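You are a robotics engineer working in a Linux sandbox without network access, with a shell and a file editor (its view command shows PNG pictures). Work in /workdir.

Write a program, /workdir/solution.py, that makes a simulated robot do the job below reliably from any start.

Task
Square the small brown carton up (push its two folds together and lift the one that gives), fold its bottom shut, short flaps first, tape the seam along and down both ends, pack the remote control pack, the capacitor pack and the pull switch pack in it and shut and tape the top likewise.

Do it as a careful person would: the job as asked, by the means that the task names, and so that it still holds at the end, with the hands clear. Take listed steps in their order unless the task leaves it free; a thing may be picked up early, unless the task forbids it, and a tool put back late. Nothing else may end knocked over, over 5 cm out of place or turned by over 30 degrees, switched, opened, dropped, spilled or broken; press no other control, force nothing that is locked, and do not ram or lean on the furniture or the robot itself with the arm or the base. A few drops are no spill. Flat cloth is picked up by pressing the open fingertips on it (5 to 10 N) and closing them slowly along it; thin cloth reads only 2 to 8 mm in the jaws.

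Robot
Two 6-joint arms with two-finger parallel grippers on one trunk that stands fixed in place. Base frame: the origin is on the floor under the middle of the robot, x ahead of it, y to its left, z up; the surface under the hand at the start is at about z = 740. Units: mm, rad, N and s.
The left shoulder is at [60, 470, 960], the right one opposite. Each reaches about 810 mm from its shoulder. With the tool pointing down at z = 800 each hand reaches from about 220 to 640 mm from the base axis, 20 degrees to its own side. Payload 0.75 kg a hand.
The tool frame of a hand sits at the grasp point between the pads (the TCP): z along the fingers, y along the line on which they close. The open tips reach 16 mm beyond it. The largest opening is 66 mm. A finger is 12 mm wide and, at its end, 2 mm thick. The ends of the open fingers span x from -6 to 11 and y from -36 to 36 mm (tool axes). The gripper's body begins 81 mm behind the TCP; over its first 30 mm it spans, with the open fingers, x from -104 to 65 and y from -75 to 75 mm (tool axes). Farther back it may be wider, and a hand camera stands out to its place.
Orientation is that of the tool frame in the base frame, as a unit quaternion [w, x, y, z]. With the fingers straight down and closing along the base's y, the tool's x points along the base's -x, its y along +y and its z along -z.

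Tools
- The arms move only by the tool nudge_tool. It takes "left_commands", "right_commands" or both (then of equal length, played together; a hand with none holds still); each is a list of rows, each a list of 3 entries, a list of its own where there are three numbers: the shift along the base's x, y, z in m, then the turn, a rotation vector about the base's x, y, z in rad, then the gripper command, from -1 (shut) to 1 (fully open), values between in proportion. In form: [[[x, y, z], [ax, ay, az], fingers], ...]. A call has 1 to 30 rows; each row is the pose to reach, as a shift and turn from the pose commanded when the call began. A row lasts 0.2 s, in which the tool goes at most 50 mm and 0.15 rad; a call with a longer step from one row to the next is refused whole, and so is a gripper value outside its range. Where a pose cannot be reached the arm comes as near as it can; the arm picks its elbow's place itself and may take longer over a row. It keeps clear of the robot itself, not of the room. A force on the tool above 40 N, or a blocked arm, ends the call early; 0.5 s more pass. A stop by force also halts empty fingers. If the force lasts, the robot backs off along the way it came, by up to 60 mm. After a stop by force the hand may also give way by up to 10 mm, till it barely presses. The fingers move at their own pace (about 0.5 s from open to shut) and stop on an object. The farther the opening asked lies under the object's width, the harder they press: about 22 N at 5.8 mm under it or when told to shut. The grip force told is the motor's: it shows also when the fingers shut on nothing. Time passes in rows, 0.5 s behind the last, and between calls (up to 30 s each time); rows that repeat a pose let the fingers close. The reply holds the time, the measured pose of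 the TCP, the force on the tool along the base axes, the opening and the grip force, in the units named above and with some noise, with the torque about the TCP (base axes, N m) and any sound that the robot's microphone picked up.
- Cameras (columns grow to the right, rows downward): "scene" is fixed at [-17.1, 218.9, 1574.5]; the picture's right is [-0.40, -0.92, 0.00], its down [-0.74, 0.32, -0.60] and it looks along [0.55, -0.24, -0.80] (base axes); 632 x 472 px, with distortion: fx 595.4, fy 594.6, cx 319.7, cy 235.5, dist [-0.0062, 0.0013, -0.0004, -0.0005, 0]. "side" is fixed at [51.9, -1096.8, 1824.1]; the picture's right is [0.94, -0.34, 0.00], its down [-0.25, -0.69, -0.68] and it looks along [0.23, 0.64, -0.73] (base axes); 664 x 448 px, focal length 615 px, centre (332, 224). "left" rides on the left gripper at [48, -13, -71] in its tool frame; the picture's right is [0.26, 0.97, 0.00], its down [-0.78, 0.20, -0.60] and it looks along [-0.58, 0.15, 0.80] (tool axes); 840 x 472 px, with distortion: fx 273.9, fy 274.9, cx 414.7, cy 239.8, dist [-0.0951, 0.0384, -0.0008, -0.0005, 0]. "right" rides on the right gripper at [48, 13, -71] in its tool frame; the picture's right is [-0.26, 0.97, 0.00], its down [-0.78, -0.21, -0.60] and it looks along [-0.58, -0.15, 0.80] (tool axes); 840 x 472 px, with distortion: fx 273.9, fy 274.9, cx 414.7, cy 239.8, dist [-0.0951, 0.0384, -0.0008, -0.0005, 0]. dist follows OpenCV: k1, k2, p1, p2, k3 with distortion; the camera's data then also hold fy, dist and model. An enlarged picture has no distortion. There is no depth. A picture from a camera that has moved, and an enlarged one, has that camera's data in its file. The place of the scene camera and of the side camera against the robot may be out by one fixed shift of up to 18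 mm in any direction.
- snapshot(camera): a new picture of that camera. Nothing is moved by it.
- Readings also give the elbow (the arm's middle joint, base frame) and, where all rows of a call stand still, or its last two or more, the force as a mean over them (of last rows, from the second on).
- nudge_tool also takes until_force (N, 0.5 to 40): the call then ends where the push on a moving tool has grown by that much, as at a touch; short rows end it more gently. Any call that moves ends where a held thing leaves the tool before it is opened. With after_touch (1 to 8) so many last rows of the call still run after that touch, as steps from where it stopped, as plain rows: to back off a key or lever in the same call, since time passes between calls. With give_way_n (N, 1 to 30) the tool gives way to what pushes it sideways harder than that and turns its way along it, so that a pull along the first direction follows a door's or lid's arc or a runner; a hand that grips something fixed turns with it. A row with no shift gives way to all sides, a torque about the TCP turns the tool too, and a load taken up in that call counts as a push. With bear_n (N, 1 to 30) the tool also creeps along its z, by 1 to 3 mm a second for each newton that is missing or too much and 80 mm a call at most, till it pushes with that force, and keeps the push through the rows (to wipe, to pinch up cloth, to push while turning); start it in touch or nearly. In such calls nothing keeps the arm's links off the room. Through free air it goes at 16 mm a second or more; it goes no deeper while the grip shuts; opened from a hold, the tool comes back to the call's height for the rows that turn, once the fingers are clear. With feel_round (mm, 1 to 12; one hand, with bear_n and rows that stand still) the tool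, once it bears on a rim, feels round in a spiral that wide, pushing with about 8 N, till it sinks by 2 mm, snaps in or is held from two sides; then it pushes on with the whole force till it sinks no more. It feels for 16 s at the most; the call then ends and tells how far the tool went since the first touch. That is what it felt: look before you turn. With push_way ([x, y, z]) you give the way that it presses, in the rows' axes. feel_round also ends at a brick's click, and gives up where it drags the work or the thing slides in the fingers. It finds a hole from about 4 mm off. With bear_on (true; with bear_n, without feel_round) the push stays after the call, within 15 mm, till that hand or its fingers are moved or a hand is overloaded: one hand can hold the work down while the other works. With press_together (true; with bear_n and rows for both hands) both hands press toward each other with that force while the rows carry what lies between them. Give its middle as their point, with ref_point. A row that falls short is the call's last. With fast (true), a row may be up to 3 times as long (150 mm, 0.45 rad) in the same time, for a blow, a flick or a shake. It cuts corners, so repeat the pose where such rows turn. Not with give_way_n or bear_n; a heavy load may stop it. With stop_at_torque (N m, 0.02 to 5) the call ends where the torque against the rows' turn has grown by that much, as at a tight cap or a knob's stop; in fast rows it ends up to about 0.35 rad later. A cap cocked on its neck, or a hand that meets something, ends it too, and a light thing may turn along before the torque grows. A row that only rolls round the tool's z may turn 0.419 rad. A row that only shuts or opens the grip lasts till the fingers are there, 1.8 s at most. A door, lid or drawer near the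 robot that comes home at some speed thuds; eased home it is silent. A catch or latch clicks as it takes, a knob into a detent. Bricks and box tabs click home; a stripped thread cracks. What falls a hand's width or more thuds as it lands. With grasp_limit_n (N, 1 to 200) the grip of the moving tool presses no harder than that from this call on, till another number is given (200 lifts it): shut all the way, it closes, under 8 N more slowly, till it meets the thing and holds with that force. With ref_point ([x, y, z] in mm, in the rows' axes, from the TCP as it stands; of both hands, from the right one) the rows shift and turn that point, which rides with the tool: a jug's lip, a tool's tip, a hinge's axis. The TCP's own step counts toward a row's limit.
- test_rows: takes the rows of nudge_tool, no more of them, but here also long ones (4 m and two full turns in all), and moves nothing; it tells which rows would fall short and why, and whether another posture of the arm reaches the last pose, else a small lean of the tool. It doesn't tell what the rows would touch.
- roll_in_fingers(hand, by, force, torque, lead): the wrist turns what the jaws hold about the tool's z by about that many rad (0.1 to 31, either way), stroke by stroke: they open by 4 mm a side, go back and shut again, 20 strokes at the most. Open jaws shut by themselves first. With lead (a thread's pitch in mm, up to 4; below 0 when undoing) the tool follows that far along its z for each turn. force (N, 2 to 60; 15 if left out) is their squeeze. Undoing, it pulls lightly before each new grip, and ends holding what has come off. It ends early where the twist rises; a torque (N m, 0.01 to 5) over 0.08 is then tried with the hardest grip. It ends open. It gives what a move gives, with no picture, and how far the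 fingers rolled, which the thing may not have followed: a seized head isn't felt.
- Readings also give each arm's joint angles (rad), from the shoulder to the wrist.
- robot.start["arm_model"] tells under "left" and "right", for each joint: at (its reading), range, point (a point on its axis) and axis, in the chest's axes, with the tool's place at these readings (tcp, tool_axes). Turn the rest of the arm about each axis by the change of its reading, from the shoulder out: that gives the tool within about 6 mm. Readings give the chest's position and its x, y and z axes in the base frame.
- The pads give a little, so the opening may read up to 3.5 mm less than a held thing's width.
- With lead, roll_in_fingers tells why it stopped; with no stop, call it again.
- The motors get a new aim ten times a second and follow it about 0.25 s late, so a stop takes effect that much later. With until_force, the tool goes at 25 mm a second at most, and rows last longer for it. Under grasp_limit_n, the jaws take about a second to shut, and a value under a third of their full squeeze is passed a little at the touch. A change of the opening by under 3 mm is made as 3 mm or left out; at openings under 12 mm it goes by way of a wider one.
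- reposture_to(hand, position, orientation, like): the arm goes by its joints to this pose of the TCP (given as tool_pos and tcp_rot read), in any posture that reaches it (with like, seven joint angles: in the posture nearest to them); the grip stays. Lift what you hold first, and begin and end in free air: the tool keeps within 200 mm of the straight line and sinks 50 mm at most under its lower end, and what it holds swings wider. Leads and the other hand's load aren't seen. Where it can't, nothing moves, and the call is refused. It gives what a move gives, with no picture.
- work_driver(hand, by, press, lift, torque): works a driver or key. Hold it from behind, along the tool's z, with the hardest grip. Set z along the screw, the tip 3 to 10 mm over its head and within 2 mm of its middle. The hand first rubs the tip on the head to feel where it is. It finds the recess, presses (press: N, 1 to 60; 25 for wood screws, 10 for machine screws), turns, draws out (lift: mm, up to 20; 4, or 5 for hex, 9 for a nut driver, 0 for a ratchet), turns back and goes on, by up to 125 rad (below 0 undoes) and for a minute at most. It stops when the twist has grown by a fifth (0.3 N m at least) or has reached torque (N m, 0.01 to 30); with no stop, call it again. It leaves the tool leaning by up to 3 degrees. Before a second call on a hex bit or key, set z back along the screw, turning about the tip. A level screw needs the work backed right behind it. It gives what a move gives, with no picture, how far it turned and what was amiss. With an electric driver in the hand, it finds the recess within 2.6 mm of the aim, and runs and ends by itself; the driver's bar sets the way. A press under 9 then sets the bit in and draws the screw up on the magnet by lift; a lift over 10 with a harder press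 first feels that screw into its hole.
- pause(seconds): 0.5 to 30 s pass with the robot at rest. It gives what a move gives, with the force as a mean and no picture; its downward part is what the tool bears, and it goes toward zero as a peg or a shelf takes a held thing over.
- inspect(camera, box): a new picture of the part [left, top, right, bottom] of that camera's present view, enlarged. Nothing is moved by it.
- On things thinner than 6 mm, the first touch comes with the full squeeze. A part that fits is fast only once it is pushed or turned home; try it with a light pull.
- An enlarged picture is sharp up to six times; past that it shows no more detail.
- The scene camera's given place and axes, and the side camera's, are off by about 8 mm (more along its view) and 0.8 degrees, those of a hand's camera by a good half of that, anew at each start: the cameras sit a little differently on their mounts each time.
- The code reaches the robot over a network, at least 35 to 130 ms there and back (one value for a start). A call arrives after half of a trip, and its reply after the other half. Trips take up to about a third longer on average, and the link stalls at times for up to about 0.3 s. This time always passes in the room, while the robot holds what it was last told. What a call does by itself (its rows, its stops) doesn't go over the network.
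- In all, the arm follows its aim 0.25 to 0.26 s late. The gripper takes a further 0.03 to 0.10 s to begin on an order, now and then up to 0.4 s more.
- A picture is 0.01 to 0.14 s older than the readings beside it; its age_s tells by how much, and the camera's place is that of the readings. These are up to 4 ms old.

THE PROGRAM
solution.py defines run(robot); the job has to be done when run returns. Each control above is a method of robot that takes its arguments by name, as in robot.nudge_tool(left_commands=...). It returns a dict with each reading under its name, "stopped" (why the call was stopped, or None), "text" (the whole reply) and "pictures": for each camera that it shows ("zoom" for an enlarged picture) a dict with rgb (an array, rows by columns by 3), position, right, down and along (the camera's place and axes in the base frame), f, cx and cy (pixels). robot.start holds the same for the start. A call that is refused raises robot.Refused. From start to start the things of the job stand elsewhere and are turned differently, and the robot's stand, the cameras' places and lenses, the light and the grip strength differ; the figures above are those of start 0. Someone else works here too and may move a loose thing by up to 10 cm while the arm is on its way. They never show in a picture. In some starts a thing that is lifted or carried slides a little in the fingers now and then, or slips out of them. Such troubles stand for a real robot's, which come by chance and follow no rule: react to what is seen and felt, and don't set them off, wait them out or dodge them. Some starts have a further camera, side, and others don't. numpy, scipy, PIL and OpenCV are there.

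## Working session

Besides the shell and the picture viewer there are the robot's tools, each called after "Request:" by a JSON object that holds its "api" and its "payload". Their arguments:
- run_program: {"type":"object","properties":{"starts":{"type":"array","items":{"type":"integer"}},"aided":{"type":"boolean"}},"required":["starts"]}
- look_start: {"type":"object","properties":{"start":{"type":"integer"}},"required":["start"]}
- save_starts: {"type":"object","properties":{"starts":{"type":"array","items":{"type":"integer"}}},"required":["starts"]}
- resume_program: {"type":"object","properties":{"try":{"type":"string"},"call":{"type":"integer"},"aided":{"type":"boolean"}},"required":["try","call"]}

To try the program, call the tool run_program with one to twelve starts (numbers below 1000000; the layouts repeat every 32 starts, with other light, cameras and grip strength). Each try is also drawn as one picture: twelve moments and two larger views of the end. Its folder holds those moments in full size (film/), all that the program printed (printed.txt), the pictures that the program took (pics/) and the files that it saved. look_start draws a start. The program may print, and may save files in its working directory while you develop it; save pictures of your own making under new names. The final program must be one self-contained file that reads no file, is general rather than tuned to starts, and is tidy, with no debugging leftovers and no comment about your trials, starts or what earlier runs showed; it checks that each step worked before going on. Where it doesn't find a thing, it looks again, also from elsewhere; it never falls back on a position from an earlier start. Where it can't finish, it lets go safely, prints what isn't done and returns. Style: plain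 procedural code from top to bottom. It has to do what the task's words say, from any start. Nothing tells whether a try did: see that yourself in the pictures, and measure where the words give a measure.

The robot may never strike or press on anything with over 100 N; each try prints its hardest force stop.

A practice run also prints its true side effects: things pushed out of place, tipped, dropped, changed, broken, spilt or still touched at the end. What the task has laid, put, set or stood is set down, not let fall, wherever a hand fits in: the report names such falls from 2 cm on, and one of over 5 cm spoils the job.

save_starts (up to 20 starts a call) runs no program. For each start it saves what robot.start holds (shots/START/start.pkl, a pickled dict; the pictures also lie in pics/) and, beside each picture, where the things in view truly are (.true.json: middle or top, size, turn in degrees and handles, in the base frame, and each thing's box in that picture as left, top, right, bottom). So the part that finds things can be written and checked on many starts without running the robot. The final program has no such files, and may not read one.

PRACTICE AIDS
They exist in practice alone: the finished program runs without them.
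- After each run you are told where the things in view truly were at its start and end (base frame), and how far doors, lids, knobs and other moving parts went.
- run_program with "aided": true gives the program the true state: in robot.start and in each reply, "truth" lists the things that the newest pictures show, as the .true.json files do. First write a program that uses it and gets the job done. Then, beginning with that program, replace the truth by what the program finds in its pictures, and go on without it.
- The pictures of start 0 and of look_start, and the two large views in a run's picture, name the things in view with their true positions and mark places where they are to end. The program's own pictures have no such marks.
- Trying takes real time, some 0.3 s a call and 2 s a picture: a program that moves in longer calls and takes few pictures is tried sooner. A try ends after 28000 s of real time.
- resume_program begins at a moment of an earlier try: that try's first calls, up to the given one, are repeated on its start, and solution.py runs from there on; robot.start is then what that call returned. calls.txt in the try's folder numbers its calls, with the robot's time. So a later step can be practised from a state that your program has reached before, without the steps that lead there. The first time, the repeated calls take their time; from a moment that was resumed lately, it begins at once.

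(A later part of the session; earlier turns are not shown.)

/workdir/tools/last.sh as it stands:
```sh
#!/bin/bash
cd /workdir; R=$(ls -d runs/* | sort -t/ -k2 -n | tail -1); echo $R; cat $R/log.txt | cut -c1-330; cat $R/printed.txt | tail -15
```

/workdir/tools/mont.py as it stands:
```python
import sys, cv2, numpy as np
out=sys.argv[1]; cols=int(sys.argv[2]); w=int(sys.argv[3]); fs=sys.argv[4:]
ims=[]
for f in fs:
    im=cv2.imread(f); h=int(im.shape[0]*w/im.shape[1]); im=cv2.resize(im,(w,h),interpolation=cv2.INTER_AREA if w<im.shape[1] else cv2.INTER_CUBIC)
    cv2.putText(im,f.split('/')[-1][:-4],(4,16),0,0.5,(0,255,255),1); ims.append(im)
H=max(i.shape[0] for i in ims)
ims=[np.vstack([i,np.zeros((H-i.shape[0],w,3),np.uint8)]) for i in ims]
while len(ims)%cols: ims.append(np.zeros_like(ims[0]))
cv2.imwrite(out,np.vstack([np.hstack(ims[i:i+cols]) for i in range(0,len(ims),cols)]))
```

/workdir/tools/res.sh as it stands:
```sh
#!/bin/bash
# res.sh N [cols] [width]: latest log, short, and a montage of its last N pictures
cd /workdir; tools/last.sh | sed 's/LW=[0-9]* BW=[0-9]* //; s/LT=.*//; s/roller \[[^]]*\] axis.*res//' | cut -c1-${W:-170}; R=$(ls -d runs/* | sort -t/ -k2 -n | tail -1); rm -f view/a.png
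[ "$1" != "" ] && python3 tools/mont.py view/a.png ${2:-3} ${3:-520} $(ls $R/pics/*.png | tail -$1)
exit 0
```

```bash
cd /workdir; tools/res.sh
```

```text
runs/054_start24
    c [332.1, 15.8, 866.0] psi 46 dz 0.0 0.0 l [132.8, -13.4, -10.5] F[-2.  5.  2.] r [-135.2, -14.7, -6.9] F[-1. -1.  3.]
    c [333.1, 17.8, 866.0] psi 46 dz 0.0 0.0 l [119.8, 0.2, -11.6] F[13. -9. -4.] r [-112.7, 1.6, -11.2] F[-14.  -3.   2.]
   slide -k c [333.1, 17.8, 867.0] psi 46 dz 1.0 0.0 l [120.4, -22.4, -8.4] F[5. 9. 2.] r [-112.2, -16.2, -13.3] F[-3.  3. -6.]
   back c [333.1, 17.8, 867.0] psi 46 dz 1.0 0.0 l [119.6, -2.9, -12.9] F[ 14. -10.  -3.] r [-112.7, 2.8, -11.8] F[-14.  -3.   3.]
   down 10 c [334.1, 17.8, 866.0] psi 46 dz 0.0 0.0 l [119.3, -3.1, -16.3] F[10. -1.  2.] r [-113.0, 3.7, -20.9] F[-15.  -2.   7.]
   back c [333.1, 17.8, 867.0] psi 46 dz 1.0 0.0 l [119.9, -1.6, -13.2] F[13. -7. -4.] r [-112.5, 5.0, -13.7] F[-8.  1. -5.]
   up 25 c [334.1, 17.8, 866.0] psi 46 dz 0.0 0.0 l [119.7, -1.1, 13.9] F[11. -3. -4.] r [-112.9, 3.9, 12.7] F[-9. -1. -4.]
   wait c [334.1, 18.8, 866.0] psi 46 dz 0.0 0.0 l [119.4, -2.3, 15.5] F[13. -3. -3.] r [-113.0, 4.0, 14.1] F[-11.  -1.  -4.]
   air -k c [333.1, 17.8, 867.0] psi 46 dz 2.0 0.0 l [120.5, -21.9, 18.3] F[6. 9. 1.] r [-112.2, -16.5, 12.0] F[-5.  3. -5.]
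   back c [333.1, 17.8, 868.0] psi 46 dz 3.0 0.0 l [119.1, -1.3, 12.7] F[ 14. -10.  -3.] r [-113.2, 1.7, 10.3] F[-14.  -4.   2.]
   yaw c [319.2, 30.3, 868.0] psi 57 dz 3.0 0.0 l [119.5, -35.5, 13.3] F[12. -6. -2.] r [-112.9, -28.2, 9.5] F[-6.  0. -6.]
   yaw c [305.4, 32.6, 869.0] psi 65 dz 5.0 0.0 l [119.7, -56.5, 11.9] F[12. -7. -3.] r [-111.8, -59.0, 8.2] F[-15.   2.   2.]
   yaw c [283.0, 27.2, 869.0] psi 75 dz 6.0 0.0 l [121.0, -90.2, 13.8] F[10. -6. -3.] r [-110.5, -93.5, 9.6] F[-13.   3.   2.]
   yaw c [290.4, -5.4, 866.0] psi 65 dz 0.0 0.0 l [130.1, -31.1, 19.4] F[ 1. -6. -4.] r [-52.0, -111.0, 17.4] F[-3.  4.  2.]
MARK b call 161
```

```bash
cd /workdir; for r in 031 032 033; do echo == $r; grep -v '^   TEXT' runs/${r}_start24/log.txt | sed 's/LW=.*//' | cut -c1-150 | head -24; sed -n '/^def run/,$p' runs/${r}_start24/solution.py | sed -n '14,24p' | cut -c1-230; done
```

```text
== 031
[31] t=55  L p[376.7, 128.7, 831.9] e[-2.3, -1.6, -0.1] F[-3, 1, 4] w47 R p[377.6, -168.2, 832.3] e[-1.4, 0.1, 0.3] F[-3, -1, 4] w47
       c [379, -14, 742] y-90 t0 RW=86 
[33] t=58  L p[383.2, 111.6, 833.4] e[4.2, 1.3, 1.4] F[-4, 12, 3] w47 R p[379.7, -147.5, 832.8] e[0.7, 0.8, 0.8] F[-2, -10, 2] w47
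       c [381, -18, 742] y-90 t0 RW=90 
[34] t=63  L p[376.3, 151.8, 911.2] e[2.3, 1.6, 0.9] F[0, 8, -4] w47 R p[374.0, -110.0, 905.6] e[0.0, -0.0, -1.8] F[-1, -7, -5] w47
       c [284, 19, 899] y-91 t90 RW=91 
[35] t=65  L p[431.9, 95.5, 889.3] e[-14.7, -16.4, 5.5] F[-8, 5, 2] w47 R p[270.1, -71.4, 882.5] e[7.2, 0.5, 3.7] F[-2, -3, 4] w47
       c [328, 35, 866] y-164 t90 RW=119 
[36] t=67  L p[431.8, 95.7, 872.5] e[-14.9, -16.1, 3.7] F[3, 1, 4] w47 R p[268.9, -70.3, 869.2] e[6.0, 1.6, 5.4] F[-2, -5, 4] w47
       c [328, 35, 866] y-164 t90 RW=119 
[37] t=67  L p[451.7, 115.3, 871.5] e[-19.7, -21.3, -147.3] F[-8, 5, 0] w47 R p[268.9, -70.3, 868.8] e[30.8, 26.4, -145.0] F[-2, -3, 4] w47
       c [350, 53, 866] y-163 t90 RW=103 
MARK a call 39
    both(clamp(c0, I, 20, 0)); trim('left', 'right')
    both(clamp(c0, I, 0, 0), clamp(c0, I, 0, 8), step=6, hold=1)
    c1 = V(360, 20, 910); c2 = V(345, 30, 880)
    both(clamp(c0 + Z*60, I, 0, 8), clamp(c1, ry(30), 0, 8), clamp(c1, ry(60), 0, 8, 8, 4), clamp(c1, ry(90), 0, 8, 20, 10), step=15)
    both(clamp(c1, rz(-22) @ ry(90), 0, 8, 28, 12), clamp(c2, rz(-45) @ ry(90), 0, 8, 32, 15), step=15)
    M = rz(-45) @ ry(90); c2[2] = 865
    both(clamp(c2, M, 0, 8, 32, 15), step=5)
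    both(clamp(c2, M, 0, 0, 32, 15), clamp(c2, M, 25, 0, 32, 15), clamp(c2, M, 35, 0, 32, 15, 150), step=15)
    look('scene', c2, 450); look('side', c2, 450); mark('a')
== 032
[31] t=55  L p[376.7, 129.0, 832.3] e[-2.3, -1.3, 0.3] F[-3, 2, 4] w56 R p[377.8, -168.1, 831.3] e[-1.2, 0.2, -0.7] F[-2, -1, 3] w56
       c [379, -14, 742] y-90 t0 RW=86 
[33] t=58  L p[382.5, 111.3, 832.7] e[3.5, 1.0, 0.7] F[-3, 13, 1] w56 R p[379.0, -147.9, 832.3] e[0.0, 0.4, 0.3] F[-3, -13, 1] w56
       c [380, -18, 742] y-90 t0 RW=90 
[35] t=67  L p[381.5, 151.6, 910.7] e[2.5, 1.4, 0.4] F[0, 9, -4] w56 R p[380.0, -110.2, 905.2] e[1.0, -0.2, -2.2] F[-1, -9, -6] w56
       c [290, 19, 898] y-90 t89 RW=91 
[36] t=68  L p[398.9, 151.0, 905.8] e[-0.1, -0.0, 0.7] F[-4, 10, 0] w56 R p[346.5, -105.5, 899.5] e[1.6, -1.9, -2.4] F[2, -7, -7] w56
       c [285, 40, 892] y-102 t89 RW=91 
[37] t=71  L p[398.8, 126.6, 901.1] e[-18.6, -19.9, 2.7] F[-6, 2, 2] w56 R p[309.8, -87.0, 900.3] e[-1.6, 4.3, 3.9] F[2, 2, -5] w56
       c [254, 61, 867] y-83 t90 RW=60 
[38] t=73  L p[413.5, 117.4, 894.4] e[-19.3, -19.7, 2.6] F[-6, 3, 2] w56 R p[285.1, -70.6, 897.6] e[5.3, 2.9, 6.1] F[0, -2, -4] w56
       c [257, 70, 866] y-84 t90 RW=58 
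[39] t=75  L p[414.1, 117.0, 873.9] e[-18.7, -20.1, 2.2] F[-2, 2, 2] w56 R p[284.9, -68.5, 879.6] e[5.1, 5.1, 8.1] F[-1, -2, 2] w56
       c [259, 72, 866] y-84 t90 RW=58 
[40] t=78  L p[455.1, 167.9, 1021.4] e[1.7, 2.6, -0.4] F[2, -1, -4] w56 R p[257.2, -100.8, 1025.0] e[-2.1, 1.0, 2.9] F[0, 1, -2] w56
       c [257, 69, 866] y-86 t90 RW=63 
MARK a call 41
    both(clamp(c0, I, 20, 0)); trim('left', 'right')
    both(clamp(c0, I, 0, 0), clamp(c0, I, 0, 10), step=6, hold=1)
    c1 = V(365, 20, 910); c2 = V(345, 40, 890)
    both(clamp(c0 + Z*60, I, 0, 10), clamp(c1, ry(30), 0, 10), clamp(c1, ry(60), 0, 10, 8, 4), clamp(c1, ry(90), 0, 10, 20, 10), step=15, qstep=.08)
    for a, sr in ((12, 14), (24, 18), (36, 24)): both(clamp(c1 + (c2-c1)*a/36, rz(-a) @ ry(90), 0, 10, 25, sr), step=15, qstep=.08)
    M = rz(-36) @ ry(90); c2[2] = 870
    both(clamp(c2, M, 0, 10, 25, 24), step=5)
    both(clamp(c2, M, 0, 0, 25, 24), clamp(c2, M, 20, 0, 25, 26, 10), clamp(c2, M, 35, 0, 25, 26, 150), step=15)
    look('side', c2, 450); mark('a')
== 033
[31] t=55  L p[376.6, 129.0, 832.6] e[-2.4, -1.3, 0.6] F[-3, 2, 4] w56 R p[378.1, -168.3, 832.4] e[-0.9, -0.0, 0.4] F[-3, -1, 3] w56
       c [379, -14, 742] y-90 t0 RW=86 
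[33] t=58  L p[383.2, 111.6, 832.5] e[4.2, 1.3, 0.5] F[-4, 14, 2] w56 R p[380.2, -147.6, 832.8] e[1.2, 0.7, 0.8] F[-1, -13, 1] w56
       c [381, -18, 742] y-90 t0 RW=90 
[35] t=67  L p[382.6, 152.0, 910.4] e[3.6, 1.8, 0.1] F[-1, 10, -4] w56 R p[380.0, -109.7, 906.1] e[1.0, 0.3, -1.2] F[-2, -10, -6] w56
       c [290, 19, 901] y-91 t89 RW=91 
MARK up call 35
[37] t=74  L p[383.8, 151.3, 912.6] e[4.8, 1.1, 2.3] F[-1, 10, -5] w56 R p[382.3, -110.3, 908.1] e[3.3, -0.3, 0.8] F[0, -10, -4] w56
       c [293, 19, 902] y-91 t89 RW=91 
[38] t=75  L p[383.5, 149.5, 909.4] e[-0.6, -1.4, 0.3] F[-5, 10, 2] w56 R p[373.6, -111.8, 903.4] e[3.1, -2.8, -2.6] F[5, -7, -6] w56
       c [291, 22, 897] y-94 t90 RW=91 
[39] t=76  L p[389.6, 149.8, 908.2] e[0.4, -1.5, 0.4] F[-4, 10, 1] w56 R p[364.3, -110.8, 901.3] e[2.3, -3.3, -3.4] F[5, -8, -6] w56
       c [289, 28, 896] y-97 t90 RW=91 
[40] t=77  L p[395.5, 150.5, 906.3] e[1.3, -0.9, -0.3] F[-4, 9, 0] w56 R p[354.2, -108.1, 900.7] e[0.8, -2.4, -2.5] F[3, -7, -6] w56
       c [286, 34, 894] y-100 t90 RW=91 
[41] t=78  L p[400.3, 151.2, 904.7] e[1.3, 0.2, -0.4] F[-4, 10, 2] w56 R p[346.8, -105.1, 899.5] e[1.9, -1.5, -2.4] F[2, -7, -6] w56
       c [287, 40, 893] y-103 t89 RW=91 
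[43] t=79  L p[404.1, 150.7, 904.0] e[0.2, 0.3, 0.6] F[-3, 10, 1] w56 R p[337.7, -103.0, 897.4] e[1.2, -2.0, -3.1] F[3, -6, -6] w56
       c [285, 45, 890] y-106 t89 RW=91 
[44] t=80  L p[409.6, 150.5, 901.8] e[1.1, 1.1, 0.1] F[-2, 10, 1] w56 R p[329.3, -98.8, 896.8] e[1.2, -0.6, -2.3] F[0, -6, -6] w56
       c [284, 52, 889] y-109 t89 RW=91 
[46] t=81  L p[414.1, 149.2, 900.4] e[1.0, 1.1, 0.3] F[-2, 10, 2] w56 R p[321.1, -95.7, 893.7] e[1.3, -0.8, -4.1] F[1, -5, -7] w56
       c [284, 57, 877] y-112 t90 RW=91 
[47] t=82  L p[401.9, 130.0, 899.8] e[-15.5, -16.5, 1.4] F[-6, 4, 1] w56 R p[310.8, -87.1, 899.1] e[-0.7, 4.2, 2.7] F[3, 2, -5] w56
    both(clamp(c0, I, 20, 0)); trim('left', 'right')
    both(clamp(c0, I, 0, 0), clamp(c0, I, 0, 10), step=6, hold=1)
    c1 = V(365, 20, 910); c2 = V(345, 40, 890)
    both(clamp(c0 + Z*60, I, 0, 10), clamp(c1, ry(30), 0, 10), clamp(c1, ry(60), 0, 10, 8, 4), clamp(c1, ry(90), 0, 10, 20, 10), step=15, qstep=.08)
    mark('up'); look('side', c1, 400)
    call('pause', seconds=6); st(); tr()
    for a in range(3, 31, 3):
        both(clamp(c1 + (c2-c1)*a/36, rz(-a) @ ry(90), 0, 10, min(25, 20+a/2), 10+a/3), step=15, qstep=.08)
        if a in (12, 18, 24): snap('left')
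        if abs(T['c right wall']['now'] - 90) > 8: break
    look('side', c1, 400); snap('left')
```

```bash
cd /workdir; ls; ls dev tools; wc -l dev/*.py
```

```text
__pycache__
dev
pics
runs
shots
solution.py
start0
tools
view
dev:
boxlib.py
cam.py
e1.py
e10.py
e11.py
e12.py
e13.py
e14.py
e15.py
e16.py
e17.py
e18.py
e19.py
e2.py
e20.py
e21.py
e22.py
e23.py
e24.py
e25.py
e26.py
e27.py
e28.py
e29.py
e3.py
e30.py
e31.py
e32.py
e3b.py
e4.py
e5.py
e6.py
e7.py
e8.py
e9.py
gunlib.py
kin.py
lib0.py
lib1.py
steps.py
sysid.py

tools:
body.py
dry.py
env.py
last.sh
mk.sh
mont.py
res.sh
summ.py
    7 dev/boxlib.py
   19 dev/cam.py
   20 dev/e1.py
   19 dev/e10.py
   23 dev/e11.py
   18 dev/e12.py
   20 dev/e13.py
   13 dev/e14.py
   22 dev/e15.py
   37 dev/e16.py
   24 dev/e17.py
   16 dev/e18.py
   15 dev/e19.py
   14 dev/e2.py
   20 dev/e20.py
   11 dev/e21.py
   16 dev/e22.py
    5 dev/e23.py
   12 dev/e24.py
   12 dev/e25.py
   11 dev/e26.py
   13 dev/e27.py
   13 dev/e28.py
   11 dev/e29.py
   18 dev/e3.py
    6 dev/e30.py
   16 dev/e31.py
   12 dev/e32.py
   15 dev/e3b.py
   19 dev/e4.py
    9 dev/e5.py
   22 dev/e6.py
   10 dev/e7.py
   23 dev/e8.py
   32 dev/e9.py
   25 dev/gunlib.py
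   30 dev/kin.py
  112 dev/lib0.py
  154 dev/lib1.py
   90 dev/steps.py
   15 dev/sysid.py
  999 total
```

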